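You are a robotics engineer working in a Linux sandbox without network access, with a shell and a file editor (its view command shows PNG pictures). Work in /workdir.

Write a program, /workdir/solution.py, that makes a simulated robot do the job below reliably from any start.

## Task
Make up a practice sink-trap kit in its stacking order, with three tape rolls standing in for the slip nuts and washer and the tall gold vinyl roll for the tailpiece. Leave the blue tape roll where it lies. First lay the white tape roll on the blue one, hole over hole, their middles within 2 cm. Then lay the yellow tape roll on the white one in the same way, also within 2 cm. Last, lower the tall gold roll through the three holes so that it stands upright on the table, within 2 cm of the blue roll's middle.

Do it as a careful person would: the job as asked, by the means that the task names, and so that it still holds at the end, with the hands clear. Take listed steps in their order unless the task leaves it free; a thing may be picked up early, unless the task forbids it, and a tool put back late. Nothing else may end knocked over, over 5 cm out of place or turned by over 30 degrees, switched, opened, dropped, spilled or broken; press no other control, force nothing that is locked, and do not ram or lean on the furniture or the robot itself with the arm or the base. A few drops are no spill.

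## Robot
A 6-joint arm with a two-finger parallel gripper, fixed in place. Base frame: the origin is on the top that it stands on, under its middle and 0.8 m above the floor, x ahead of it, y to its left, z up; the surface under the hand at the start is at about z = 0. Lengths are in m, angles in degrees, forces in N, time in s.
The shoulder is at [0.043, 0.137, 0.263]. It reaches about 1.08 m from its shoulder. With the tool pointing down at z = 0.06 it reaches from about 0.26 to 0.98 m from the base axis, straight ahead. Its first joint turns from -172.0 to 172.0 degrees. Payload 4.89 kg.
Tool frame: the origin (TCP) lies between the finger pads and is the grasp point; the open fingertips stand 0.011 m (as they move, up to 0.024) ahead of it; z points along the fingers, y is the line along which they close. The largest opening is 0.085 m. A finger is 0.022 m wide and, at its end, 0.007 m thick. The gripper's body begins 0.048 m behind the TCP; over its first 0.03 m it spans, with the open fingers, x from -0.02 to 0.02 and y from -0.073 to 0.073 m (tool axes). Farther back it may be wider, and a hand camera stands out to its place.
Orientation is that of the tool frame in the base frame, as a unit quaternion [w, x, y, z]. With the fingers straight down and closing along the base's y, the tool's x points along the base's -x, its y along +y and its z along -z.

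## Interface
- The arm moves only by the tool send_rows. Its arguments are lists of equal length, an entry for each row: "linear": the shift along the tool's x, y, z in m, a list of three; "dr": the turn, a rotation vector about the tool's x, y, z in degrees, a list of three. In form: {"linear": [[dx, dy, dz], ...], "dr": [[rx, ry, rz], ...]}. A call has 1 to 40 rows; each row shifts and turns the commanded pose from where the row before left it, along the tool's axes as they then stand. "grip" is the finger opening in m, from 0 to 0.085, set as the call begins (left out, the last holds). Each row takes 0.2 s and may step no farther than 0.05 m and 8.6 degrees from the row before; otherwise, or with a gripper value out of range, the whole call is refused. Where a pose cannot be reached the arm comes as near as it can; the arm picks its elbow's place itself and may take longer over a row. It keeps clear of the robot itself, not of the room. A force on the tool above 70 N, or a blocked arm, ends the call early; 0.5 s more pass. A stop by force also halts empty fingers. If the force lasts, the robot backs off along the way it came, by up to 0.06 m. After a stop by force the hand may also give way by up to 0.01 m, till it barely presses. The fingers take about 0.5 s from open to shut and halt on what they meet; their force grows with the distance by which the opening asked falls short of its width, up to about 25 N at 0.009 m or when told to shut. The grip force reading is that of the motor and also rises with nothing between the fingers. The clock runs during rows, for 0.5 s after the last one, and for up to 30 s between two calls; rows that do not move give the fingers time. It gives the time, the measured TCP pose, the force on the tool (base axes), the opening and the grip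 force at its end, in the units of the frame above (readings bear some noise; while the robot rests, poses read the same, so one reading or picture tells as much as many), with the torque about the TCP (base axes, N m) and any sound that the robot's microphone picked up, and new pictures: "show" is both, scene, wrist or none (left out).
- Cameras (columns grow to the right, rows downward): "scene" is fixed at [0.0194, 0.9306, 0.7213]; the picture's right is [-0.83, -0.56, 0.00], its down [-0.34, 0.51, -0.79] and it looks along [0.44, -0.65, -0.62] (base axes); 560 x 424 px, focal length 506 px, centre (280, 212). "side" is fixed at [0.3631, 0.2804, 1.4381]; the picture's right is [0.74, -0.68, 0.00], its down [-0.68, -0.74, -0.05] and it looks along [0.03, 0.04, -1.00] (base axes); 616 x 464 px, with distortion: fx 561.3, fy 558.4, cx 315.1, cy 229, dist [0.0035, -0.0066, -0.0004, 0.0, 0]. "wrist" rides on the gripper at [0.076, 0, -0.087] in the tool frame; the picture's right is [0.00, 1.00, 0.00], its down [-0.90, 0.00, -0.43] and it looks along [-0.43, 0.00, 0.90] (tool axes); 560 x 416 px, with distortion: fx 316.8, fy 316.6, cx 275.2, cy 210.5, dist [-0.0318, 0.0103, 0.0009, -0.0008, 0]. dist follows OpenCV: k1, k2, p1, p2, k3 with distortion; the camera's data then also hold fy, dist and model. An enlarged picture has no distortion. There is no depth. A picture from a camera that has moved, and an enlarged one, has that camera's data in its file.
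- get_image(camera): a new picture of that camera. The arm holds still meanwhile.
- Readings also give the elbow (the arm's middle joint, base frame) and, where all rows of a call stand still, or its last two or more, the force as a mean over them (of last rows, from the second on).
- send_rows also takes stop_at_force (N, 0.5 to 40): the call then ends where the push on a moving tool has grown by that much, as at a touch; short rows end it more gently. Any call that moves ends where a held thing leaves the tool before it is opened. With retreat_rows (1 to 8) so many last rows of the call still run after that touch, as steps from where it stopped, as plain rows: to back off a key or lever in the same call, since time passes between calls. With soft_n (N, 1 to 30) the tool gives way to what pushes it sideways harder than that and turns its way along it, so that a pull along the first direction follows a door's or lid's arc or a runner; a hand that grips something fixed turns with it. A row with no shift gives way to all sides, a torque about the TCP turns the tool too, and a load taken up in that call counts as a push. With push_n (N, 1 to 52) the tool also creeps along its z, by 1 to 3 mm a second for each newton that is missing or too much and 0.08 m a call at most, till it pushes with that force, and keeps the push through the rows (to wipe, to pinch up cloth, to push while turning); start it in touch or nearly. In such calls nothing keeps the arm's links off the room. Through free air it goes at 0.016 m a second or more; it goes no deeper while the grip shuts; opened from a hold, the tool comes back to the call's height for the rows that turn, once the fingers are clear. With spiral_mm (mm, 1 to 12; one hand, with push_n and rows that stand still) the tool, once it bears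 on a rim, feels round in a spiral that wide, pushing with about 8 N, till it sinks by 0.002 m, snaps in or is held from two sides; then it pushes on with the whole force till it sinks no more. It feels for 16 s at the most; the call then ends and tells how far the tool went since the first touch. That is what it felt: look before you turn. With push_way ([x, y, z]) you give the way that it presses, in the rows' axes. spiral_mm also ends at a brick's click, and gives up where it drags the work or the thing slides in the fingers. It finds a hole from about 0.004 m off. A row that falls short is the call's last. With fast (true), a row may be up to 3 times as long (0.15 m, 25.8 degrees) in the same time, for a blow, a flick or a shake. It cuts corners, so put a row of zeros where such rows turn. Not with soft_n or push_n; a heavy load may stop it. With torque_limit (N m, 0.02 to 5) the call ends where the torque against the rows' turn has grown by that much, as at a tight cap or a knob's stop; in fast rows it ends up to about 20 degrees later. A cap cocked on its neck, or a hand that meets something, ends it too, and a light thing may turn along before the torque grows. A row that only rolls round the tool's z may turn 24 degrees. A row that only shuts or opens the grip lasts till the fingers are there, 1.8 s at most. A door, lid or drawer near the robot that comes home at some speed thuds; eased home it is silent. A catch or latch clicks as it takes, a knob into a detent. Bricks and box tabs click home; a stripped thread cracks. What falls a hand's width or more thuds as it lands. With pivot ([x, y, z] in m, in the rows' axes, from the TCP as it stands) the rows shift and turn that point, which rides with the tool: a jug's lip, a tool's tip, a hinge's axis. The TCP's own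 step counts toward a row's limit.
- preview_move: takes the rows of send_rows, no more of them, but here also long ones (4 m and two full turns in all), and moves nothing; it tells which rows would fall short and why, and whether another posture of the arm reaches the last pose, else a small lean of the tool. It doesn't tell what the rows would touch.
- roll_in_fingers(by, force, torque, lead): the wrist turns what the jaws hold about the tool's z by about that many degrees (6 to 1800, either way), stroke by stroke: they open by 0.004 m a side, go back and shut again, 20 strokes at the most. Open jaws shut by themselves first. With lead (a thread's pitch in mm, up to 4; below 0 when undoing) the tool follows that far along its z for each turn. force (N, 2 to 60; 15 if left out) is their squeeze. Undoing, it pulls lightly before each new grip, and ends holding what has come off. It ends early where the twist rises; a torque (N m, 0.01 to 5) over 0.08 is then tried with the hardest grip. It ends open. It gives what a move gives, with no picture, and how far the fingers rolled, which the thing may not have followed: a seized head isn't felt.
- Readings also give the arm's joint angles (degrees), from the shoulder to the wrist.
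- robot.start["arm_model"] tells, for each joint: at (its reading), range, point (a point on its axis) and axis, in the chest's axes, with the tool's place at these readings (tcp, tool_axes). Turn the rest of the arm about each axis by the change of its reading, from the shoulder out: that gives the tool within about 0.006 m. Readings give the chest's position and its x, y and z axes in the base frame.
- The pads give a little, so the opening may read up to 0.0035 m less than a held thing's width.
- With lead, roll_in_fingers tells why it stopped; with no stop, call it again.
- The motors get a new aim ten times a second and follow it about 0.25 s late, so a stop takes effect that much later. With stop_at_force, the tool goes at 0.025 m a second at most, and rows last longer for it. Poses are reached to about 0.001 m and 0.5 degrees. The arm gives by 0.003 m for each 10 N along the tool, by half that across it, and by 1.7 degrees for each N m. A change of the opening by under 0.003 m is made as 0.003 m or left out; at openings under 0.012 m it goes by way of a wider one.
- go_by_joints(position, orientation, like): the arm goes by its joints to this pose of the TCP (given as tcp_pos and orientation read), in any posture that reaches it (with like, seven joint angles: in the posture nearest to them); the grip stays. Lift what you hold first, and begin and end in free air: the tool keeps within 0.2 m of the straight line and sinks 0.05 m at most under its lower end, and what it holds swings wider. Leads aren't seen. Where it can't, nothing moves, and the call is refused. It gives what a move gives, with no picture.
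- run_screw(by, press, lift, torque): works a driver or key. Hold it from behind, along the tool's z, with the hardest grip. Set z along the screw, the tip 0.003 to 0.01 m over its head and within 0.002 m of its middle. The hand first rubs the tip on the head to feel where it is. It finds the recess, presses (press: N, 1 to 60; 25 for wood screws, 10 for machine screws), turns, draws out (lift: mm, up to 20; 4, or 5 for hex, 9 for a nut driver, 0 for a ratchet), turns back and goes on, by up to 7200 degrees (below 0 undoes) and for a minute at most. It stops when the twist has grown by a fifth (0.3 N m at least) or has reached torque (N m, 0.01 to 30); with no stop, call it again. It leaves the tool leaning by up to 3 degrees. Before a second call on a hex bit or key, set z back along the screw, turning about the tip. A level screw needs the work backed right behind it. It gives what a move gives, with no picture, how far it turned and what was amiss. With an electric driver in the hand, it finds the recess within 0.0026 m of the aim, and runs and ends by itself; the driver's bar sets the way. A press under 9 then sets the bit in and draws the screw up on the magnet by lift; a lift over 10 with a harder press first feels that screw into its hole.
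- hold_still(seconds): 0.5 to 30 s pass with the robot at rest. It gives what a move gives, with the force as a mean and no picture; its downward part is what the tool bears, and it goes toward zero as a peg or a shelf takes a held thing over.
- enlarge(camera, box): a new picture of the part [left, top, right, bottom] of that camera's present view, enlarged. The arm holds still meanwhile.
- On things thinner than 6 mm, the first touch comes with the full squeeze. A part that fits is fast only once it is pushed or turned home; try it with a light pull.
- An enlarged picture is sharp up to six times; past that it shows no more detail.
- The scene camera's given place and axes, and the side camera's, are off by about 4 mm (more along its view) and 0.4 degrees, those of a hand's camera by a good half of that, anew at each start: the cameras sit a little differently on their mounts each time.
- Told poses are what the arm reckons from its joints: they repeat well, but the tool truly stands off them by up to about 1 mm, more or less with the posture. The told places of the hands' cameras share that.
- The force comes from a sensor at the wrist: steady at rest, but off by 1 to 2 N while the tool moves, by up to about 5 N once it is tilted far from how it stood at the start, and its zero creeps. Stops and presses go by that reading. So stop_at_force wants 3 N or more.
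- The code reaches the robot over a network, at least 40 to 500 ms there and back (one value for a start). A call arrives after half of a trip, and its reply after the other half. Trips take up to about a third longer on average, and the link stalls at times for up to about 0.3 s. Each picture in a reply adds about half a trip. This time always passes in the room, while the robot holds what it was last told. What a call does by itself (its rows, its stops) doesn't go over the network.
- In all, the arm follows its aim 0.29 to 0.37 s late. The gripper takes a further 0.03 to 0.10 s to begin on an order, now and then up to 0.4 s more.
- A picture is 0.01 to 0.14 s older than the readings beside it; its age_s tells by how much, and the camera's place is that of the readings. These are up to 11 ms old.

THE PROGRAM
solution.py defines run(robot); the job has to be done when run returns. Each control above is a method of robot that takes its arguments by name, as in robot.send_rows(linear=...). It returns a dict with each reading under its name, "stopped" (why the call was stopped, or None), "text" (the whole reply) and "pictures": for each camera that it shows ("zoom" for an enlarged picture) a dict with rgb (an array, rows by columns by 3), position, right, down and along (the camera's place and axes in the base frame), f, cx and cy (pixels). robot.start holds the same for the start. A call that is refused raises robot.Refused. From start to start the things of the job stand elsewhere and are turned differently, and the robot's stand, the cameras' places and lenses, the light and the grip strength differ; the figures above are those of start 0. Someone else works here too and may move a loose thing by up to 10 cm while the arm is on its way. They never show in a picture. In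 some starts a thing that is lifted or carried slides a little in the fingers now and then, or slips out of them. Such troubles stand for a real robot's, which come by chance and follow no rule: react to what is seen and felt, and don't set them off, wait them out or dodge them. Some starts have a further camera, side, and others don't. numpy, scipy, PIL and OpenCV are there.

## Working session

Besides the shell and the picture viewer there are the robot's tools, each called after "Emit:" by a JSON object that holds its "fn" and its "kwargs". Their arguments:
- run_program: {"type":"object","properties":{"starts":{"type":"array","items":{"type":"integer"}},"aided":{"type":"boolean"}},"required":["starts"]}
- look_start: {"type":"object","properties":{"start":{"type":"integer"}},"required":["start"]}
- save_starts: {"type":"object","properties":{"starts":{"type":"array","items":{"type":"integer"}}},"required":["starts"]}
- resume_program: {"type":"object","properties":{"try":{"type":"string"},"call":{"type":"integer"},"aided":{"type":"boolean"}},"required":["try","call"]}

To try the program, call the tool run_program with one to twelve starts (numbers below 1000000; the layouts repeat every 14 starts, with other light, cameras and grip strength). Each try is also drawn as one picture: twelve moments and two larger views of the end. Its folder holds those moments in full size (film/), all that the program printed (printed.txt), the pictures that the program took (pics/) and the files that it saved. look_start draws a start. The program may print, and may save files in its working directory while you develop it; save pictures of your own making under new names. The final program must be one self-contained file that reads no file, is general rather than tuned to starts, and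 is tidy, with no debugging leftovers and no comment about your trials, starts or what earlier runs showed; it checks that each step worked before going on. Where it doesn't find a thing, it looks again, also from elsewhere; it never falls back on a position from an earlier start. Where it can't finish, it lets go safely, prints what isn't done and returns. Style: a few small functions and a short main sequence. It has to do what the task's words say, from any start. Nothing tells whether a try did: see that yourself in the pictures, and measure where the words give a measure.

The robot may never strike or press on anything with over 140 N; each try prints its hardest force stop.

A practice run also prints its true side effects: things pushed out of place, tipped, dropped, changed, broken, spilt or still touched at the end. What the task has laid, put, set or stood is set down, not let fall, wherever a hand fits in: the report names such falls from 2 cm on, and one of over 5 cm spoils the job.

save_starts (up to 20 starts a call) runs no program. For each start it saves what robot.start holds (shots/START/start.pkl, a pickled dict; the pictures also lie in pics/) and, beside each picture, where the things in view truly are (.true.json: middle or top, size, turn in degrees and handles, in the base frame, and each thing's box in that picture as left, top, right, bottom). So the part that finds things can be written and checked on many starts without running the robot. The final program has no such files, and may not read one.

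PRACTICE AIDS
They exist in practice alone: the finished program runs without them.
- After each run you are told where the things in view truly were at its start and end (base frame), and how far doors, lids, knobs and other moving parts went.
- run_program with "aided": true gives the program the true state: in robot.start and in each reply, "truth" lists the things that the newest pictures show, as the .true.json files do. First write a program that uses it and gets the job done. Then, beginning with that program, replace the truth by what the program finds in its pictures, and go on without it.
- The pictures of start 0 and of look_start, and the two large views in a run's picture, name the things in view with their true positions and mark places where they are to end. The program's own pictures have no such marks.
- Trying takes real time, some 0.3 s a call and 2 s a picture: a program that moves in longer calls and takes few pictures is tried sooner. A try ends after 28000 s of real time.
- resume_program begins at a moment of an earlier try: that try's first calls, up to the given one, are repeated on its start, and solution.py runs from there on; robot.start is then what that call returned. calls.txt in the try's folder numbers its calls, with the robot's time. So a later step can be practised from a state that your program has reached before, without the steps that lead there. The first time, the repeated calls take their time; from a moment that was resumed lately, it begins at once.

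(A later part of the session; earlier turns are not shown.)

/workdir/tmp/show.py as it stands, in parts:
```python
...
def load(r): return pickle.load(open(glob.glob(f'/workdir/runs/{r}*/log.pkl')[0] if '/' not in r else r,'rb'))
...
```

```bash
cd /workdir && cat src.py
```

```text
"""Lay the white and the yellow tape roll on the blue one and stand the gold roll in their holes.

A pose of the hand is [x, y, z, yaw, lean]: the TCP, the heading of the hand camera, and the
lean of the fingers about their closing line (degrees). Leaning keeps the pads upright, so it
adds reach and takes the arm round obstacles without tilting what is held.
"""
from collections import namedtuple

import cv2
import numpy as np
from scipy.ndimage import gaussian_filter1d, map_coordinates
from scipy.optimize import least_squares, minimize
from scipy.spatial import cKDTree
from scipy.spatial.transform import Rotation

ROLL_RADIUS, ROLL_CORE, ROLL_HOLE, ROLL_HEIGHT = 0.056, 0.041, 0.038, 0.025
ROLL_WALL = (ROLL_RADIUS + ROLL_HOLE) / 2
TUBE_RADIUS, TUBE_HOLE, TUBE_HEIGHT = 0.0225, 0.0183, 0.305
ROLLS = ("blue", "white", "yellow")
# Warmth is log(red / blue), relative to the table: the tape's range, and its step to the card core.
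TAPE = {"blue": (-3.0, -0.45, 0.4), "white": (-0.13, 0.11, 0.12), "yellow": (0.9, 4.0, -0.3)}

UP = np.array([0.0, 0.0, 1.0])
OPEN, STRADDLE = 0.085, 0.044
VIEW_HEIGHT, HOVER = 0.44, 0.10
MAP_CELL, MAP_REACH = 0.01, 1.4
STAND_POLE, STAND_PLATE = (-0.085, -0.16), ((-0.12, -0.22), (0.165, 0.13))
# Balls (x, y, z, radius in the tool frame) that enclose the hand, its box and its camera.
HAND = np.array(
    [(0, side * y, z, r) for y, z, r in ((0.026, 0.008, 0.013), (0.04, -0.025, 0.02), (0.05, -0.06, 0.025))
     for side in (1, -1)]
    + [(0, 0, z, 0.045) for z in np.arange(-0.08, -0.27, -0.04)]
    + [(-0.042, 0, -0.08, 0.032), (0.085, 0, -0.095, 0.03)])

Thing = namedtuple("Thing", "top axis")  # the middle of its top face, and its axis


class Trouble(Exception):
    """A step did not work out."""


def unit(v):
    return v / np.linalg.norm(v, axis=-1, keepdims=True)


def dot(a, b):
    return np.sum(a * b, axis=-1)


def apart(a, b):
    """The distance between points, seen from above."""
    return np.linalg.norm(np.asarray(a)[..., :2] - np.asarray(b)[..., :2], axis=-1)


def ramp(value, start, end):
    return np.clip((value - start) / (end - start), 0, 1)


def spokes(count, axis=UP):
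    """Unit vectors all round an axis."""
    angle = np.linspace(0, 2 * np.pi, count, endpoint=False)[:, None]
    first = unit(np.cross(axis, [1, 0, 0] if abs(axis[0]) < 0.9 else [0, 1, 0]))
    return np.cos(angle) * first + np.sin(angle) * np.cross(axis, first)


def frames(poses):
    """The tool's axes, as columns, for poses."""
    turns = Rotation.from_euler("ZY", poses[..., 3:].reshape(-1, 2) * [1, -1], degrees=True)
    return (turns.as_matrix() * [-1, 1, -1]).reshape(*poses.shape[:-1], 3, 3)


def raised(pose, by):
    return pose + [0, 0, by, 0, 0]


# ---------------------------------------------------------------- seeing

class View:
    """A picture that can be read at points of the room."""

    def __init__(self, picture):
        self.picture, self.eye, self.rgb = picture, picture["position"], picture["rgb"]
        logs = np.log(self.rgb.astype(np.float32) + 6)
        warmth, light = logs[..., 0] - logs[..., 2], logs[..., 1]
        grey = (abs(warmth) < 0.25) & (light > np.percentile(light, 40))
        self.warmth = warmth - (np.median(warmth[grey]) if grey.any() else 0)
        self.light = light - np.percentile(light, 70)

    def pixels(self, points):
        p, ray = self.picture, points - self.eye
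        depth = np.maximum(ray @ p["along"], 1e-3)
        x, y = ray @ p["right"] / depth, ray @ p["down"] / depth
        k1, k2, p1, p2, k3 = p.get("dist", np.zeros(5))
        q = np.minimum(x * x + y * y, 2)
        gain = 1 + q * (k1 + q * (k2 + q * k3))
        return (p["cx"] + p["f"] * (x * gain + 2 * p1 * x * y + p2 * (q + 2 * x * x)),
                p["cy"] + p.get("fy", p["f"]) * (y * gain + 2 * p2 * x * y + p1 * (q + 2 * y * y)))

    def read(self, layer, points):
        """A layer's values at points; NaN outside the picture."""
        u, v = self.pixels(points)
        return map_coordinates(layer, [v, u], order=1, cval=np.nan)

    def floor_points(self, height, stride):
        """Points at this height, about one for every stride pixels."""
        p = self.picture
        v, u = np.mgrid[0:self.rgb.shape[0]:stride, 0:self.rgb.shape[1]:stride].reshape(2, -1, 1)
        rays = p["along"] + ((u - p["cx"]) * p["right"] + (v - p["cy"]) * p["down"]) / p["f"]
        rays = rays[rays[:, 2] < -0.1]
        points = self.eye + rays * (height - self.eye[2]) / rays[:, 2:]
        return points[(apart(points, [0, 0]) < 1.3) & (apart(points, [0, 0]) > 0.2)]


def roll_score(view, colour, tops, axis=UP, count=24):
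    """The share of a roll's top face, tape round a card core, that shows at these places."""
    low, high, step = TAPE[colour]
    ring = lambda layer, radius: view.read(layer, tops[..., None, :] + radius * spokes(count, axis))
    tape, core = ring(view.warmth, 0.0475), ring(view.warmth, 0.038)
    match = ramp(tape, low - 0.05, low) * ramp(tape, high + 0.05, high) * ramp(core - tape, step / 4, step)
    if colour == "white":
        light = ring(view.light, 0.0475)
        match *= ramp(light, -0.6, -0.3) * ramp(light - ring(view.light, 0.038), 0, 0.15)
        match *= ramp(light - ring(view.light, 0.062), -0.12, 0.02)
    return np.nan_to_num(match).mean(-1)


def tube_score(view, feet, axes=UP):
    """The share of the gold roll's outline that shows if it rises from these feet."""
    feet, axes = feet[..., None, :], axes[..., None, :]
    spine = feet + axes * np.linspace(0.012, TUBE_HEIGHT - 0.012, 12)[:, None]
    across = TUBE_RADIUS * unit(np.cross(axes, spine - view.eye))
    gold = lambda shift: view.read(view.warmth, spine + shift * across)
    inner = np.minimum(gold(0.5), gold(-0.5))
    match = ramp(inner, 0.4, 0.8) * ramp(inner - np.maximum(gold(1.6), gold(-1.6)), 0.1, 0.4)
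    return np.nan_to_num(match).mean(-1)


def rim_score(view, tops):
    """The share of the gold roll's open end, a tan rim round a dark hole, that shows at these places."""
    ring = lambda layer, radius: view.read(layer, tops[..., None, :] + radius * spokes(16))
    match = ramp(ring(view.light, 0.0204) - ring(view.light, 0.015), 0.2, 0.6)
    match *= ramp(ring(view.warmth, 0.0204), 0.05, 0.2) * ramp(ring(view.light, 0.008), -0.3, -0.7)
    return np.nan_to_num(match).mean(-1)


def best_place(score, places):
    """The best of these places, polished in x and y, and its score."""
    if not len(places):
        return None, 0.0
    start = places[np.argmax(score(places))]
    fit = minimize(lambda d: -score(start + [*d, 0]), [0, 0], method="Nelder-Mead",
                   options={"initial_simplex": [[0, 0], [0.003, 0], [0, 0.003]], "xatol": 3e-4, "fatol": 1e-3})
    return start + [*fit.x, 0], -fit.fun


def around(point, radius, step):
    x, y = np.meshgrid(*[np.arange(-radius, radius + step / 2, step)] * 2)
    inside = np.hypot(x, y) <= radius
    return point + np.c_[x[inside], y[inside], 0 * x[inside]]


def edge_rays(view, name, thing, span):
    """Rays to the edge between tape and core, or between the gold roll's rim and hole."""
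    radius = TUBE_HOLE if name == "gold" else ROLL_CORE
    offsets, out = np.linspace(-span, span, 33), spokes(72, thing.axis)
    points = thing.top + out[:, None] * (radius + offsets)[:, None]
    if name == "gold":
        profile, least, valid = view.read(view.light, points), 0.3, True
    else:
        low, high, step = TAPE[name]
        tape = view.read(view.warmth, thing.top + 0.049 * out)
        profile, least = -np.sign(step) * view.read(view.warmth, points), abs(step) * 0.7
        valid = (tape > low) & (tape < high) & (view.read(view.light, thing.top + 0.049 * out) > -1.3)
    slope = np.nan_to_num(gaussian_filter1d(profile, 2, order=1))
    peak = slope.argmax(1)
    valid &= (peak > 1) & (peak < 31) & (np.clip(slope, 0, None).sum(1) > least)
    return unit(points[np.arange(72), peak][valid] - view.eye), radius


def fit_circle(views, name, thing):
    """Fit a thing's top to its edge: x and y from one view, height and tilt too from two."""
    free = 2 if len(views) == 1 else 5
    for span in (0.006, 0.004, 0.004):
        edges = [(view.eye, *edge_rays(view, name, thing, span)) for view in views]
        if sum(len(rays) for _, rays, _ in edges) < 15 * len(views):
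            break

        def moved(d, thing=thing):
            d = np.r_[d, np.zeros(5 - free)]
            return Thing(thing.top + d[:3], unit(thing.axis + [d[3], d[4], 0]))

        def misses(d):
            top, axis = moved(d)
            return np.concatenate([
                np.linalg.norm(eye + rays * ((top - eye) @ axis / (rays @ axis))[:, None] - top, axis=1) - radius
                for eye, rays, radius in edges] + [0.002 * d[3:]])

        thing = moved(least_squares(misses, np.zeros(free), loss="cauchy", f_scale=0.0007).x)
    return thing


def stereo_points(left, right, step=0.002):
    """Points of the room from two hand-camera views taken side by side."""
    baseline = np.linalg.norm(right.eye - left.eye)
    across = unit((right.eye - left.eye) * [1, 1, 0])
    ahead = np.cross(UP, across)
    s, t = np.meshgrid(np.arange(-0.72, 0.6, step), np.arange(-0.6, 0.6, step))
    ground = left.eye * [1, 1, 0] + s[..., None] * across + t[..., None] * ahead
    flat, shown = [], []
    for view in (left, right):
        u, v = np.float32(view.pixels(ground))
        rows, columns = view.rgb.shape[:2]
        flat.append(cv2.remap(view.rgb, u, v, cv2.INTER_LINEAR, borderMode=cv2.BORDER_REPLICATE))
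        shown.append((u > 4) & (u < columns - 5) & (v > 3) & (v < 0.59 * rows))  # above the fingers
    used = shown[0].any(1)
    matcher = cv2.StereoSGBM_create(-28, 96, 7, P1=1200, P2=7000, disp12MaxDiff=1, uniquenessRatio=15,
                                    speckleWindowSize=120, speckleRange=1, mode=cv2.STEREO_SGBM_MODE_HH)
    shift = matcher.compute(flat[0][used], flat[1][used]) / 16
    partner = np.clip(np.arange(s.shape[1]) - shift, 0, s.shape[1] - 1).astype(int)
    good = (shift > -28) & (shift * step > -0.8 * baseline) & shown[0][used]
    good &= np.take_along_axis(shown[1][used], partner, 1)
    ground, shift = ground[used][good], shift[good, None] * step
    return ground + (left.eye - ground) * shift / (baseline + shift)


class Table:
    """What is known of the table: the four things, and the height of everything else."""

    def __init__(self):
        self.things = {}
        self.cells = np.stack(np.meshgrid(*[np.arange(-MAP_REACH, MAP_REACH, MAP_CELL)] * 2, indexing="ij"), -1)
        self.heights = np.full(self.cells.shape[:2], -np.inf)

    def add_points(self, points):
        index = np.rint((points[:, :2] + MAP_REACH) / MAP_CELL).astype(int)
        inside = ((index >= 0) & (index < len(self.cells))).all(1)
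        cell, z = np.ravel_multi_index(index[inside].T, self.heights.shape), points[inside, 2]
        order = np.lexsort((z, cell))
        cell, z = cell[order], z[order]
        backed = cell[:-5] == cell[5:]  # a height counts once six points of its cell reach it
        np.maximum.at(self.heights.ravel(), cell[:-5][backed], z[:-5][backed])
        for name, thing in self.things.items():
            self.heights[apart(self.cells, thing.top) < (0.055 if name == "gold" else 0.07)] = 0
        self.heights[apart(self.cells, [0, 0]) < 0.27] = -np.inf
        self.heights[((self.cells > STAND_PLATE[0]) & (self.cells < STAND_PLATE[1])).all(-1)] = 0.1

    def obstacles(self, without):
        """A tree of points that fill the clutter and the tape rolls."""
        tall = self.heights > 0.022
        levels = [np.c_[self.cells[tall], self.heights[tall] - drop] for drop in np.arange(0, 0.45, 0.015)]
        levels += [thing.top + ROLL_RADIUS * spokes(24) for name, thing in self.things.items()
                   if name in ROLLS and name not in without]
        points = np.vstack(levels)
        return cKDTree(points[points[:, 2] > 0])


# ---------------------------------------------------------------- moving

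class Arm:
    """The robot, with a model of its links."""

    def __init__(self, robot):
        self.robot, self.now = robot, robot.start
        model = robot.start["arm_model"]
        points, axes, tcp = (np.array(model[key]) for key in ("point", "axis", "tcp"))
        self.base = points[0] + robot.start["chest position"]
        self.upper_arm, self.forearm = np.linalg.norm(np.cross(points[[3, 4]] - points[[1, 3]], axes[1]), axis=1)
        self.offset = (points[5] - points[0]) @ axes[1]
        self.wrist, self.hand = abs(axes[[5, 6]] @ (tcp - points[5]))
        self.load = np.zeros((0, 4))  # balls round what is held

    @property
    def frame(self):
        return Rotation.from_quat(np.roll(self.now["orientation"], -1)).as_matrix()

    @property
    def pose(self):
        x, y, z = self.frame.T
        return np.r_[self.now["tcp_pos"], np.degrees([np.arctan2(-y[0], y[1]), np.arctan2(-x[2], -z[2])])]

    def to_polar(self, pose):
        """A pose as radius, bearing, height, yaw from the bearing, and lean."""
        bearing = np.degrees(np.arctan2(*(pose[:2] - self.base[:2])[::-1]))
        return np.array([apart(pose, self.base), bearing, pose[2], (pose[3] - bearing + 195) % 360 - 195, pose[4]])

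    def from_polar(self, polar):
        radius, bearing, z, twist, lean = np.asarray(polar, float).T
        return np.stack([self.base[0] + radius * np.cos(np.radians(bearing)),
                         self.base[1] + radius * np.sin(np.radians(bearing)), z, bearing + twist, lean], -1)

    def posture(self, poses):
        """For each pose: balls round hand, load and links, their radii, the elbow's bend, and if it can be had."""
        axes = frames(poses)
        centre = poses[:, :3] - self.hand * axes[..., 2]
        x, y, _ = (centre - self.base).T
        swing = np.arctan2(y, x) - np.arcsin(np.minimum(self.offset / np.hypot(x, y), 1))
        out = np.c_[np.cos(swing), np.sin(swing), 0 * swing]
        side = np.cross(UP, out)
        link = unit(np.cross(axes[..., 2], side))
        wrist = centre - self.wrist * link
        reach, rise = dot(wrist - self.base, out), wrist[:, 2] - self.base[2]
        a, b, c = self.upper_arm, self.forearm, np.hypot(reach, rise)
        bend = np.degrees(np.arccos(np.clip((c * c - a * a - b * b) / (2 * a * b), -1, 1)))
        lift = np.arctan2(rise, reach) + np.arccos(np.clip((c * c + a * a - b * b) / (2 * a * c), -1, 1))
        elbow = self.base + a * (np.cos(lift)[:, None] * out + np.sin(lift)[:, None] * UP)
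        roll = np.degrees(np.arctan2(dot(axes[..., 1], link), dot(axes[..., 1], np.cross(link, axes[..., 2]))))

        held = np.vstack([HAND, self.load])
        balls, radii = [poses[:, None, :3] + held[:, :3] @ axes.transpose(0, 2, 1)], list(held[:, 3])
        for start, end, count, radius in (
                (centre, wrist, 3, 0.05), (wrist + 0.02 * side, wrist - 0.14 * side, 5, 0.055),
                (wrist - 0.12 * side, elbow, 12, 0.05), (elbow + 0.138 * side, self.base + 0.138 * side, 8, 0.062),
                (elbow, elbow + 0.16 * side, 5, 0.07)):
            balls.append(np.linspace(start, end, count, axis=1))
            radii += [radius] * count
        balls, radii = np.concatenate(balls, 1), np.array(radii)
        possible = (bend > 9) & (bend < 155) & (abs(roll) < 166) & (abs(swing) < np.radians(165))
        possible &= (apart(balls, STAND_POLE) - radii).min(1) > 0.03
        possible &= (balls[:, 6:len(HAND), 2] - HAND[6:, 3]).min(1) > 0.005
        return balls, radii, bend, possible

    def line(self, start, goal, shares):
        a, b = self.to_polar(start), self.to_polar(goal)
        return self.from_polar(a + (b - a) * np.asarray(shares)[:, None])

    def rows(self, poses):
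        """The rows that take the tool from where it is through these poses."""
        places = np.vstack([self.now["tcp_pos"], poses[:, :3]])
        turns = Rotation.from_matrix(np.concatenate([[self.frame], frames(poses)]))
        back = turns[:-1].inv()
        return {"linear": back.apply(np.diff(places, axis=0)).tolist(),
                "dr": (back * turns[1:]).as_rotvec(degrees=True).tolist()}

    def send(self, rows, **options):
        self.now = self.robot.send_rows(**rows, **options)

    def glide(self, goal, **options):
        """Go straight to a pose, easing in and out; slower with something in the hand."""
        step = 0.025 if len(self.load) else 0.04
        while True:
            way = self.line(self.pose, goal, np.linspace(0, 1, 11))
            rows = self.rows(way[1:])
            count = np.pi / 2 * max(10 * np.linalg.norm(rows["linear"], axis=1).max() / step,
                                    10 * np.linalg.norm(rows["dr"], axis=1).max() / 7)
            share = min(1, 35 / max(count, 1))
            ease = np.sin(np.linspace(0, np.pi / 2, int(count * share) + 3)[1:]) ** 2
            self.send(self.rows(self.line(self.pose, goal, share * np.r_[ease, 1, 1])), **options)
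            if self.now["stopped"]:
                raise Trouble(f"a move was stopped: {self.now['stopped']}")
            if share == 1:
                break
        if np.linalg.norm(self.pose[:3] - goal[:3]) > 0.012:
            raise Trouble("the arm fell short of a pose")

    def feel_to(self, goal, step, force):
        """Creep to a pose, and tell whether something was touched first."""
        count = int(min(np.linalg.norm(goal[:3] - self.pose[:3]) / step, 39)) + 1
        self.send(self.rows(self.line(self.pose, goal, np.linspace(0, 1, count + 1)[1:])), stop_at_force=force)
        return bool(self.now["stopped"])

    def grip(self, opening):
        self.send({"linear": [[0, 0, 0]] * 4, "dr": [[0, 0, 0]] * 4}, grip=opening)
        return self.now["finger_gap"]

    def view(self, camera="wrist"):
        return View(self.robot.get_image(camera=camera)["pictures"][camera])


def pose_costs(arm, table, poses, without=()):
    """How near each pose comes to the gold roll, the clutter and the end of the reach."""
    balls, radii, bend, possible = arm.posture(poses)
    cost = np.where(possible, 2 * ramp(bend, 25, 9) ** 2, np.inf)
    gaps = table.obstacles(without).query(balls[possible], distance_upper_bound=0.11)[0] - radii
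    cost[possible] += np.sum(np.clip((0.03 - gaps) / 0.015, 0, 4) ** 2, axis=1)
    if "gold" in table.things and "gold" not in without:
        top, axis = table.things["gold"]
        nearest = top - axis * np.clip((top - balls) @ axis, 0, TUBE_HEIGHT)[..., None]
        gap = (np.linalg.norm(balls - nearest, axis=-1) - radii - TUBE_RADIUS).min(1)
        cost += np.where(gap > 0.012, np.clip((0.065 - gap) / 0.015, 0, None) ** 2, np.inf)
    return cost


def travel(arm, table, goal, without=()):
    """Go to a pose by the best of several ways: straight, or up, across and down."""
    def corner(pose, height, inward):
        polar = arm.to_polar(pose)
        polar[2] = max(polar[2], height)
        options = arm.from_polar(polar - np.outer(np.arange(0, 0.3, 0.02) + inward * (polar[0] > 0.7), [1, 0, 0, 0, 0]))
        return options[np.argmax(arm.posture(options)[2] > 14)]

    start = arm.pose
    ways = [[start, corner(start, height, inward), corner(goal, height, inward), goal]
            for height in np.arange(0.1, 0.56, 0.05) for inward in (0, 0.08, 0.16)]
    paths = np.array([np.vstack([arm.line(a, b, np.linspace(0, 1, count + 1)[1:])
                                 for a, b, count in zip(way, way[1:], (6, 28, 6))]) for way in ways])
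    costs = pose_costs(arm, table, paths.reshape(-1, 5), without).reshape(len(ways), -1)
    costs = np.minimum(costs, 1e4).mean(1) + np.linalg.norm(np.diff(np.array(ways)[..., :3], axis=1), axis=2).sum(1) * 0.3
    for best in np.argsort(costs)[:8]:
        if "would fall short" not in arm.robot.preview_move(**arm.rows(paths[best]))["text"]:
            for corner_pose in ways[best][1:]:
                if np.abs(arm.to_polar(corner_pose) - arm.to_polar(arm.pose)).max() > 0.003 or corner_pose is goal:
                    arm.glide(corner_pose)
            return
    raise Trouble("there is no clear way to a pose")


# ---------------------------------------------------------------- looking

def spot(table, views, name, least):
    """Search whole views for a thing that lies or stands on the table; tell whether it was found."""
    found = []
    for view in views:
        if name == "gold":
            foot, score = best_place(lambda feet: tube_score(view, feet), view.floor_points(0, 3))
            found.append((score, foot if foot is None else foot + TUBE_HEIGHT * UP))
        else:
            top, score = best_place(lambda tops: roll_score(view, name, tops), view.floor_points(ROLL_HEIGHT, 2))
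            found.append((score, top))
    score, top = max(found, key=lambda pair: pair[0])
    if score >= least:
        table.things[name] = Thing(top, UP)
    return score >= least


def measure(table, views, name, radius=0.13, least=0.45):
    """Find a thing near its last place in hand-camera views; tell whether it was found."""
    known = table.things[name]
    score = rim_score if name == "gold" else lambda view, tops: roll_score(view, name, tops)
    found = [best_place(lambda tops: score(view, tops), around(known.top, radius, 0.0025)) for view in views]
    top, best = max(found, key=lambda pair: pair[1])
    if best >= least:
        table.things[name] = fit_circle(views, name, Thing(top, known.axis))
    return best >= least


def look_down(arm, table, point):
    """Take a pair of views from above a point."""
    radius, bearing = arm.to_polar(np.r_[point[:2], 0, 0, 0])[:2]
    stand = np.clip(radius - 0.06, 0.47, 0.74)
    lean = np.clip(np.degrees(np.arctan2(radius - stand, VIEW_HEIGHT)) - 6, -22, 20)
    pose = arm.from_polar([stand, bearing, VIEW_HEIGHT, 0, lean])
    shift = np.r_[0.032 * frames(pose)[:, 1], 0, 0]
    travel(arm, table, pose - shift)
    left = arm.view()
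    arm.glide(pose + shift)
    return left, arm.view()


def survey(arm, table):
    """Find the four things and map the heights round them."""
    fixed = [View(picture) for camera, picture in arm.now["pictures"].items() if camera != "wrist"]
    for name in (*ROLLS, "gold"):
        spot(table, fixed, name, 0.4)
    polar = np.array([arm.to_polar(np.r_[thing.top, 0, 0]) for thing in table.things.values()])
    middle, right = polar[:, 1].mean(), polar[:, 1].min()
    arm.glide(raised(arm.pose, VIEW_HEIGHT - arm.pose[2]))
    pairs = [look_down(arm, table, arm.from_polar([radius, bearing, 0, 0, 0]))
             for radius, bearing in ((0.33, middle), (0.36, right - 25), (0.62, right - 15), (0.62, middle), (0.9, middle))]
    for name in ROLLS:
        spot(table, [pair[0] for pair in pairs], name, 0.6)
    for pair in pairs:
        table.add_points(stereo_points(*pair))


def locate(arm, table, name):
    """Look at a thing from above."""
    views = look_down(arm, table, table.things[name].top)
    if not measure(table, views, name):
        raise Trouble(f"the {name} roll is not to be seen")
    table.add_points(stereo_points(*views))
    return table.things[name]


def watch_tube(arm, table):
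    """Tell whether the fixed camera shows the gold roll at a new place."""
    view, old = arm.view("scene"), table.things["gold"]
    foot = old.top - TUBE_HEIGHT * UP
    new, score = best_place(lambda feet: tube_score(view, feet), around(foot, 0.13, 0.006))
    moved = score > 0.5 and apart(new, foot) > 0.02 and score > tube_score(view, foot) + 0.15
    if moved:
        table.things["gold"] = Thing(new + TUBE_HEIGHT * UP, UP)
    return moved


# ---------------------------------------------------------------- handling

def grasp_poses(name, top, grasps):
    """Poses for grasps (yaw, lean, side): on a tape roll's wall, or round the gold roll's top."""
    yaw, lean, side = np.atleast_2d(grasps).T
    poses = np.c_[np.tile(top, (len(yaw), 1)), yaw, lean]
    axes, tilt = frames(poses), np.radians(abs(lean))
    if name == "gold":
        poses[:, 2] -= 0.015 + 0.02 * np.sin(tilt)
    else:
        poses[:, :2] += ROLL_WALL * side[:, None] * axes[:, :2, 1] - 0.012 * axes[:, :2, 2]
        poses[:, 2] += 0.023 * np.cos(tilt) + 0.011 * np.sin(tilt) + 0.003 - ROLL_HEIGHT
    return poses


YAWS, LEANS, SIDES = np.arange(-180, 180, 6), np.arange(-44, 45, 4), (-1, 1)
GRASPS = np.stack(np.meshgrid(YAWS, LEANS, SIDES, indexing="ij"), -1).astype(float)


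def grasp_costs(arm, table, name, top, grasps):
    poses = grasp_poses(name, top, grasps.reshape(-1, 3))
    twist = (poses[:, 3] - arm.to_polar(np.r_[top, 0, 0])[1] + 195) % 360 - 180
    cost = pose_costs(arm, table, poses, [n for n, t in table.things.items() if n == name or apart(t.top, top) < 0.03])
    cost[~arm.posture(raised(poses, HOVER))[3]] = np.inf
    return (cost + (poses[:, 4] / 28) ** 2 + (twist / 250) ** 2).reshape(grasps.shape[:-1])


def choose_grasp(arm, table, name, goal):
    """The grasp that suits both the thing's place and its goal."""
    cost = grasp_costs(arm, table, name, table.things[name].top, GRASPS)
    cost += grasp_costs(arm, table, name, goal, GRASPS).min(0)
    if not np.isfinite(cost.min()):
        raise Trouble(f"there is no clear grasp on the {name} roll")
    return GRASPS[np.unravel_index(cost.argmin(), cost.shape)]


def pick(arm, table, name, goal):
    """Take a thing and lift it; give the grasp."""
    for _ in range(4):
        watch_tube(arm, table)
        seen = table.things[name]
        grasp = choose_grasp(arm, table, name, goal)
        pose = grasp_poses(name, seen.top, grasp)[0]
        travel(arm, table, raised(pose, 0.07 if name == "gold" else HOVER))
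        if not measure(table, [arm.view()], name):
            locate(arm, table, name)
        elif apart(seen.top, table.things[name].top) < 0.015 and (name == "gold" or not watch_tube(arm, table)):
            break
    else:
        raise Trouble(f"the {name} roll does not stay put")
    pose = grasp_poses(name, table.things[name].top, grasp)[0]
    arm.glide(raised(pose, 0.04), grip=OPEN if name == "gold" else STRADDLE)
    if arm.feel_to(pose, 0.004, 5):
        raise Trouble(f"the fingers met something at the {name} roll")
    gap = arm.grip(0)
    width = 2 * TUBE_RADIUS if name == "gold" else ROLL_RADIUS - ROLL_HOLE
    if abs(gap - width) > 0.008:
        raise Trouble(f"the fingers did not shut on the {name} roll")
    top = table.things.pop(name).top
    if name == "gold":
        balls = np.c_[top - np.outer(np.linspace(0, TUBE_HEIGHT - 0.02, 10), UP), np.full(10, 0.025)]
    else:
        balls = np.c_[top - 0.0125 * UP + 0.045 * spokes(12), np.full(12, 0.015)]
    arm.load = np.c_[(balls[:, :3] - pose[:3]) @ frames(pose), balls[:, 3]]
    arm.glide(raised(pose, HOVER))
    return grasp


def place(arm, table, name, grasp, base, rise):
    """Set the held thing down with its top so far above the base roll's top."""
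    for _ in range(4):
        seen = table.things[base]
        grasps = np.array([[yaw, *grasp[1:]] for yaw in YAWS])
        load, arm.load = arm.load, arm.load[:0]
        grasp = grasps[grasp_costs(arm, table, name, seen.top + rise * UP, grasps).argmin()]
        arm.load = load
        travel(arm, table, raised(grasp_poses(name, seen.top + rise * UP, grasp)[0], 0.12))
        measure(table, [arm.view()], base, least=0.3)
        if apart(seen.top, table.things[base].top) < 0.015 and (name == "gold" or not watch_tube(arm, table)):
            break
    top = table.things[base].top + rise * UP
    pose = grasp_poses(name, top, grasp)[0]
    arm.glide(raised(pose, 0.11 if name == "gold" else 0.03))
    touched = arm.feel_to(raised(pose, 0.006), 0.005, 4) or arm.feel_to(raised(pose, -0.005), 0.001, 3)
    arm.grip(OPEN if name == "gold" else STRADDLE)
    arm.load = arm.load[:0]
    table.things[name] = Thing(top, UP)
    arm.glide(raised(pose, 0.07 if name == "gold" else HOVER))
    arm.grip(OPEN)


def level(table, name, height):
    table.things[name] = Thing(np.r_[table.things[name].top[:2], height], UP)


def run(robot):
    arm, table = Arm(robot), Table()
    try:
        survey(arm, table)
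        locate(arm, table, "blue")
        level(table, "blue", ROLL_HEIGHT)
        for layer, (name, base) in enumerate((("white", "blue"), ("yellow", "white")), 2):
            locate(arm, table, name)
            level(table, name, ROLL_HEIGHT)
            grasp = pick(arm, table, name, table.things[base].top + ROLL_HEIGHT * UP)
            place(arm, table, name, grasp, base, ROLL_HEIGHT)
            locate(arm, table, name)
            level(table, name, layer * ROLL_HEIGHT)
        rise = TUBE_HEIGHT - 3 * ROLL_HEIGHT
        grasp = pick(arm, table, "gold", table.things["yellow"].top + rise * UP)
        place(arm, table, "gold", grasp, "yellow", rise)
        arm.view()
    except Trouble as trouble:
        print("Not done:", trouble)
```

```bash
cd /workdir && cat dev_hook.py mk.sh tmp/show.py tmp/data.py tmp/mont.py; ls runs tmp
```

```text
# ================= dev hook =================
import pickle, sys, traceback
_run = run
class _Spy:
    def __init__(self, robot):
        self._r, self.start, self.Refused, self.log, self.pics = robot, robot.start, robot.Refused, [], []
        self.log.append(dict(call="start", stack=[], kw={}, out={k: v for k, v in robot.start.items() if k != "pictures"}))
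    def __getattr__(self, name):
        def call(**kw):
            out = getattr(self._r, name)(**kw)
            stack = [f.name for f in traceback.extract_stack()[:-1]]
            stack = stack[stack.index("_main") + 2:] if "_main" in stack else stack
            self.log.append(dict(call=name, stack=stack, kw=kw, out={k: v for k, v in out.items() if k != "pictures"},
                                 pics=out.get("pictures") if _KEEP else None,
                                 things={n: (t.top.copy(), np.array(t.axis)) for n, t in _T[0].things.items()} if _T else {}))
            return out
        return call
_T, _KEEP = [], True
_init = Table.__init__
def _new_init(self, *a):
    _init(self, *a); _T[:] = [self]
Table.__init__ = _new_init
def _main(spy):
    _run(spy)
def run(robot):
    spy = _Spy(robot)
    try:
        _main(spy)
    finally:
        pickle.dump(dict(log=spy.log, heights=_T[0].heights.astype("f2") if _T else None), open("log.pkl", "wb"))
cd /workdir
if [ "$1" = dev ]; then cat src.py dev_hook.py > solution.py; else cp src.py solution.py; fi
python3 -m py_compile solution.py
import pickle,sys,glob,numpy as np
sys.path[:0]=['/workdir']
from scipy.spatial.transform import Rotation
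def load(r): return pickle.load(open(glob.glob(f'/workdir/runs/{r}*/log.pkl')[0] if '/' not in r else r,'rb'))
def pose(o):
    x,y,z=Rotation.from_quat(np.roll(o['orientation'],-1)).as_matrix().T
    return '%.3f %.3f %.3f y%4.0f l%3.0f'%(*o['tcp_pos'],*np.degrees([np.arctan2(-y[0],y[1]),np.arctan2(-x[2],-z[2])]))
def truth(o):
    return [(t['name'][0],*t['centre'],t['tilt']) for t in o.get('truth',[]) if t['name'] in('masking tape','vinyl roll')]
if __name__=='__main__':
    D=pickle.load(open(f'/workdir/runs/{sys.argv[1]}/log.pkl','rb')); a=int(sys.argv[2]) if len(sys.argv)>2 else 0; b=int(sys.argv[3]) if len(sys.argv)>3 else 999
    seen=[]
    for i,e in enumerate(D['log']):
        o=e['out']; new=[t for t in truth(o) if not any(t[0]==s[0] and np.linalg.norm(np.subtract(t[1:4],s[1:4]))<.002 and abs(t[4]-s[4])<2 for s in seen)]; seen+=new
        if not a<=i<=b: continue
        st='/'.join(s for s in e['stack'] if s not in('send','<listcomp>'))
        if e['call']=='send_rows': print(i,'%.0fs'%o['time_s'],st,pose(o),'g%.4f'%o['finger_gap'],'F',o['force'],o['stopped'] or '',o.get('sound',''),*new)
        elif new or 'would fall' in o['text']: print(i,st,e['call'],o['text'][:100] if 'would fall' in o['text'] else '',*new)
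import pickle,glob,json,numpy as np
def layout(s):
    T={}
    for f in glob.glob(f'/workdir/shots/{s%14}/pics/*.true.json'):
        for t in json.load(open(f))['things']:
            if 'centre' in t: T[(t['name'],tuple(t['centre']))]=t
    r=sorted([k[1] for k in T if k[0]=='masking tape'],key=lambda c:np.hypot(c[0]-.06,c[1]))
    d=dict(zip(('blue','white','yellow'),map(np.array,r))); d['gold']=np.array([k[1] for k in T if k[0]=='vinyl roll'][0]); return d
def start(s): return pickle.load(open(f'/workdir/shots/{s}/start.pkl','rb'))
def log(s): return pickle.load(open(glob.glob(f'/workdir/runs/00[34]_start{s}/log.pkl')[0],'rb'))
import pickle,cv2,numpy as np,sys
def mont(ims,n):
    h=max(i.shape[0] for i in ims); w=max(i.shape[1] for i in ims)
    o=np.zeros((h*((len(ims)+n-1)//n),w*n,3),np.uint8)
    for k,i in enumerate(ims): o[k//n*h:k//n*h+i.shape[0],k%n*w:k%n*w+i.shape[1]]=i
    return o
if __name__=='__main__':
  for cam in ['scene','wrist','side']:
    for nm,r in (('a',range(0,9)),('b',range(9,18))):
        ims=[]
        for s in r:
            p=pickle.load(open(f'shots/{s}/start.pkl','rb'))['pictures']
            if cam not in p: continue
            i=p[cam]['rgb'][:,:,::-1].copy(); cv2.putText(i,str(s),(5,25),0,0.9,(0,255,0),2); ims.append(i)
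        cv2.imwrite(f'tmp/{cam}_{nm}.png',mont(ims,3))
runs:
002_start1
003_start0
003_start1
004_start10
004_start11
004_start12
004_start13
004_start2
004_start3
004_start4
004_start5
004_start6
004_start7
004_start8
004_start9
005_start1
006_start0
006_start1
007_start10
007_start11
007_start12
007_start13
007_start2
007_start3
007_start4
007_start5
007_start6
007_start7
007_start8
007_start9

tmp:
a.png
col.py
data.py
hand.png
kin.py
mont.py
pole.py
scene_a.png
scene_b.png
show.py
side_a.png
side_b.png
st.py
t1.py
wrist_a.png
wrist_b.png
```

```bash
cd /workdir && python3 - <<'E'
import pickle
for r in ('007_start5','007_start10'):
    D=pickle.load(open(f'runs/{r}/log.pkl','rb'))
    print(r,len(D['log']))
    for e in D['log'][-9:]:
        print(e['call'],e['out']['text'][:400].replace('\n',' | '))
E
python3 tmp/show.py 007_start5 | tail -8; python3 tmp/show.py 007_start10 | tail -20
```

```text
007_start5 97
send_rows time_s: 158.4 | tcp_pos: [0.369, 0.8953, 0.1276] | orientation: [-0.127, 0.869, -0.385, -0.284] | force: [-0.3, 0.0, -1.5] | mean force: [-0.26, -0.14, -1.53] | torque: [0.03, -0.08, 0.01] | finger_gap: 0.0208 | grip_force: 32.5 | joint angles: [54.2, 69.9, 0.0, 35.0, 113.6, 54.8, -75.2] | elbow: [0.288, 0.328, 0.409] | joints allow a turn about the tool's z of: [250.0, -100.0] | chest position: [0.0001, -0.0001, 0.263
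preview_move would fall short: row 33, 34 (row 33: the arm would meet the robot's body; short by 0.016 m and 2.0 degrees; another posture of the arm reaches the last pose)
preview_move would fall short: row 33, 34 (row 33: the arm would meet the robot's body; short by 0.015 m and 2.0 degrees; another posture of the arm reaches the last pose)
preview_move would fall short: row 32, 33, 34 (row 32: the arm would meet the robot's body; short by 0.009 m and 2.0 degrees; another posture of the arm reaches the last pose)
preview_move would fall short: row 31, 32, 33, 34 (row 31: the arm would meet the robot's body; short by 0.008 m and 1.0 degrees; another posture of the arm reaches the last pose)
preview_move would fall short: row 31, 32, 33, 34 (row 31: the arm would meet the robot's body; short by 0.004 m and 1.0 degrees; another posture of the arm reaches the last pose)
preview_move would fall short: row 30, 31, 32, 33, 34, 35, 36, 37, 38 (row 30: the arm would meet the robot's body; short by 0.006 m and 1.0 degrees; another posture of the arm reaches the last pose)
preview_move would fall short: row 30, 31, 32, 33, 34, 35, 36, 37, 38, 39, 40 (row 30: the arm would meet the robot's body; short by 0.007 m and 1.0 degrees; another posture of the arm reaches the last pose)
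preview_move would fall short: row 30, 31, 32, 33, 34, 35, 36, 37, 38, 39, 40 (row 30: the arm would meet the robot's body; short by 0.004 m and 1.0 degrees; another posture of the arm reaches the last pose)
007_start10 97
send_rows time_s: 169.2 | tcp_pos: [0.7236, 0.6451, 0.1273] | orientation: [0.359, 0.287, 0.881, -0.116] | force: [1.0, -0.8, -0.1] | mean force: [0.81, -0.78, -0.01] | torque: [0.03, 0.22, 0.03] | finger_gap: 0.0216 | grip_force: 36.1 | joint angles: [46.3, 78.1, 0.0, 21.1, 106.9, 133.8, 79.4] | elbow: [0.3419, 0.3051, 0.3499] | joints allow a turn about the tool's z of: [90.0, -250.0] | chest position: [0.0001, -0.0002, 0.263]
preview_move would fall short: row 33, 34 (row 33: the arm would meet the robot's body; short by 0.013 m and 0.0 degrees; another posture of the arm reaches the last pose)
preview_move would fall short: row 33, 34 (row 33: the arm would meet the robot's body; short by 0.014 m and 1.0 degrees; another posture of the arm reaches the last pose)
preview_move would fall short: row 33, 34, 35, 36 (row 33: the arm would meet the robot's body; short by 0.017 m and 1.0 degrees; another posture of the arm reaches the last pose)
preview_move would fall short: row 32, 33, 34, 35, 36, 37, 38 (row 32: the arm would meet the robot's body; short by 0.012 m and 0.0 degrees; another posture of the arm reaches the last pose)
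preview_move would fall short: row 32, 33, 34, 35, 36, 37, 38 (row 32: the arm would meet the robot's body; short by 0.012 m and 0.0 degrees; another posture of the arm reaches the last pose)
preview_move would fall short: row 31, 32, 33, 34, 35, 36, 37, 38 (row 31: the arm would meet the robot's body; short by 0.004 m and 0.0 degrees; another posture of the arm reaches the last pose)
preview_move would fall short: row 31, 32, 33, 34, 35, 36, 37, 38, 39, 40 (row 31: the arm would meet the robot's body; short by 0.004 m and 0.0 degrees; another posture of the arm reaches the last pose)
preview_move would fall short: row 31, 32, 33, 34, 35, 36, 37, 38, 39, 40 (row 31: the arm would meet the robot's body; short by 0.004 m and 0.0 degrees; another posture of the arm reaches the last pose)
89 place/travel preview_move would fall short: row 33, 34 (row 33: the arm would meet the robot's body; short by 0.016 m and 2.0 
90 place/travel preview_move would fall short: row 33, 34 (row 33: the arm would meet the robot's body; short by 0.015 m and 2.0 
91 place/travel preview_move would fall short: row 32, 33, 34 (row 32: the arm would meet the robot's body; short by 0.009 m and 
92 place/travel preview_move would fall short: row 31, 32, 33, 34 (row 31: the arm would meet the robot's body; short by 0.008 m 
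93 place/travel preview_move would fall short: row 31, 32, 33, 34 (row 31: the arm would meet the robot's body; short by 0.004 m 
94 place/travel preview_move would fall short: row 30, 31, 32, 33, 34, 35, 36, 37, 38 (row 30: the arm would meet the robot's bod
95 place/travel preview_move would fall short: row 30, 31, 32, 33, 34, 35, 36, 37, 38, 39, 40 (row 30: the arm would meet the rob
96 place/travel preview_move would fall short: row 30, 31, 32, 33, 34, 35, 36, 37, 38, 39, 40 (row 30: the arm would meet the rob
68 132s locate/look_down/travel/glide 0.447 0.269 0.439 y  39 l-13 g0.0852 F [-0.2, -0.3, 0.4]  
69 134s locate/look_down/travel/glide 0.447 0.269 0.440 y  39 l-13 g0.0852 F [-0.1, -0.4, 0.2]  
71 137s locate/look_down/glide 0.406 0.318 0.440 y  39 l-13 g0.0852 F [-0.3, -0.4, 0.4]  
74 142s locate/look_down/travel/glide 0.614 0.492 0.442 y  44 l 20 g0.0852 F [0.6, -0.9, -0.3]  
75 144s locate/look_down/travel/glide 0.614 0.492 0.441 y  44 l 20 g0.0852 F [0.7, -0.7, 0.1]  
77 147s locate/look_down/glide 0.569 0.537 0.439 y  44 l 20 g0.0852 F [0.7, -1.2, 0.2]  
81 154s pick/travel/glide 0.691 0.618 0.351 y -36 l 44 g0.0852 F [0.7, -1.1, 1.4]  
82 158s pick/travel/glide 0.721 0.647 0.128 y -36 l 44 g0.0852 F [0.4, -1.1, 1.9]  
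85 161s pick/glide 0.724 0.645 0.068 y -36 l 44 g0.0444 F [0.6, -0.8, 1.9]  
86 164s pick/feel_to 0.724 0.645 0.026 y -36 l 44 g0.0444 F [0.7, -1.0, 1.5]  
87 166s pick/grip 0.724 0.645 0.027 y -36 l 44 g0.0216 F [0.6, -0.8, 2.3]   ('m', 0.754, 0.678, 0.013, 0)
88 169s pick/glide 0.724 0.645 0.127 y -36 l 44 g0.0216 F [1.0, -0.8, -0.1]   ('m', 0.754, 0.678, 0.113, 1)
89 place/travel preview_move would fall short: row 33, 34 (row 33: the arm would meet the robot's body; short by 0.013 m and 0.0 
90 place/travel preview_move would fall short: row 33, 34 (row 33: the arm would meet the robot's body; short by 0.014 m and 1.0 
91 place/travel preview_move would fall short: row 33, 34, 35, 36 (row 33: the arm would meet the robot's body; short by 0.017 m 
92 place/travel preview_move would fall short: row 32, 33, 34, 35, 36, 37, 38 (row 32: the arm would meet the robot's body; short
93 place/travel preview_move would fall short: row 32, 33, 34, 35, 36, 37, 38 (row 32: the arm would meet the robot's body; short
94 place/travel preview_move would fall short: row 31, 32, 33, 34, 35, 36, 37, 38 (row 31: the arm would meet the robot's body; s
95 place/travel preview_move would fall short: row 31, 32, 33, 34, 35, 36, 37, 38, 39, 40 (row 31: the arm would meet the robot's
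96 place/travel preview_move would fall short: row 31, 32, 33, 34, 35, 36, 37, 38, 39, 40 (row 31: the arm would meet the robot's
```

```bash
cd /workdir && python3 - <<'E'
import pickle,numpy as np
D=pickle.load(open(f'runs/007_start8/log.pkl','rb'))
for i,e in enumerate(D['log']):
    if i>len(D['log'])-75 and e['call']=='get_image': print(i,e['stack'],e['kw'],np.round(e['things'].get('gold',[0])[0],4),np.round(e['things'].get('gold',[0,0])[1],3))
E
python3 tmp/show.py 007_start8 0 3;  ls runs/007_start8 runs/007_start8/film
```

```text
57 ['place', 'view'] {'camera': 'wrist'} [ 0.4459 -0.1513  0.305 ] [0. 0. 1.]
58 ['place', 'watch_tube', 'view'] {'camera': 'scene'} [ 0.4459 -0.1513  0.305 ] [0. 0. 1.]
68 ['locate', 'look_down', 'view'] {'camera': 'wrist'} [ 0.4459 -0.1513  0.305 ] [0. 0. 1.]
70 ['locate', 'look_down', 'view'] {'camera': 'wrist'} [ 0.4459 -0.1513  0.305 ] [0. 0. 1.]
74 ['locate', 'look_down', 'view'] {'camera': 'wrist'} [ 0.4459 -0.1513  0.305 ] [0. 0. 1.]
76 ['locate', 'look_down', 'view'] {'camera': 'wrist'} [ 0.4459 -0.1513  0.305 ] [0. 0. 1.]
77 ['pick', 'watch_tube', 'view'] {'camera': 'scene'} [ 0.4459 -0.1513  0.305 ] [0. 0. 1.]
81 ['pick', 'view'] {'camera': 'wrist'} [ 0.4459 -0.1513  0.305 ] [0. 0. 1.]
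82 ['pick', 'watch_tube', 'view'] {'camera': 'scene'} [ 0.4459 -0.1513  0.305 ] [0. 0. 1.]
91 ['place', 'view'] {'camera': 'wrist'} [ 0.4459 -0.1513  0.305 ] [0. 0. 1.]
92 ['place', 'watch_tube', 'view'] {'camera': 'scene'} [ 0.4459 -0.1513  0.305 ] [0. 0. 1.]
102 ['locate', 'look_down', 'view'] {'camera': 'wrist'} [ 0.4459 -0.1513  0.305 ] [0. 0. 1.]
104 ['locate', 'look_down', 'view'] {'camera': 'wrist'} [ 0.4459 -0.1513  0.305 ] [0. 0. 1.]
105 ['pick', 'watch_tube', 'view'] {'camera': 'scene'} [ 0.4459 -0.1513  0.305 ] [0. 0. 1.]
110 ['pick', 'view'] {'camera': 'wrist'} [ 0.4459 -0.1513  0.305 ] [0. 0. 1.]
111 ['pick', 'watch_tube', 'view'] {'camera': 'scene'} [ 0.4603 -0.1332  0.305 ] [0. 0. 1.]
116 ['pick', 'view'] {'camera': 'wrist'} [ 0.4323 -0.1552  0.305 ] [0. 0. 1.]
117 ['pick', 'watch_tube', 'view'] {'camera': 'scene'} [ 0.4598 -0.1333  0.305 ] [0. 0. 1.]
122 ['pick', 'view'] {'camera': 'wrist'} [ 0.4318 -0.1553  0.305 ] [0. 0. 1.]
123 ['pick', 'watch_tube', 'view'] {'camera': 'scene'} [ 0.4596 -0.1334  0.305 ] [0. 0. 1.]
128 ['pick', 'view'] {'camera': 'wrist'} [ 0.4376 -0.1554  0.305 ] [0. 0. 1.]
0  start  ('m', 0.579, 0.057, 0.013, 0) ('m', 0.346, 0.03, 0.013, 0) ('m', 0.976, -0.075, 0.013, 0) ('v', 0.463, -0.135, 0.153, 0)
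1 4s survey/glide 0.429 0.187 0.440 y  -0 l -0 g0.0851 F [-0.2, 0.0, -0.1]  
3 8s survey/look_down/travel/glide 0.527 -0.067 0.440 y  -4 l-22 g0.0851 F [0.2, 0.2, -0.6]  
runs/007_start8:
calls.txt
film
film.png
log.pkl
pics
printed.txt
solution.py

runs/007_start8/film:
00_0s.png
01_25s.png
02_50s.png
03_66s.png
04_80s.png
05_97s.png
06_117s.png
07_129s.png
08_151s.png
09_172s.png
10_187s.png
11_214s.png
```

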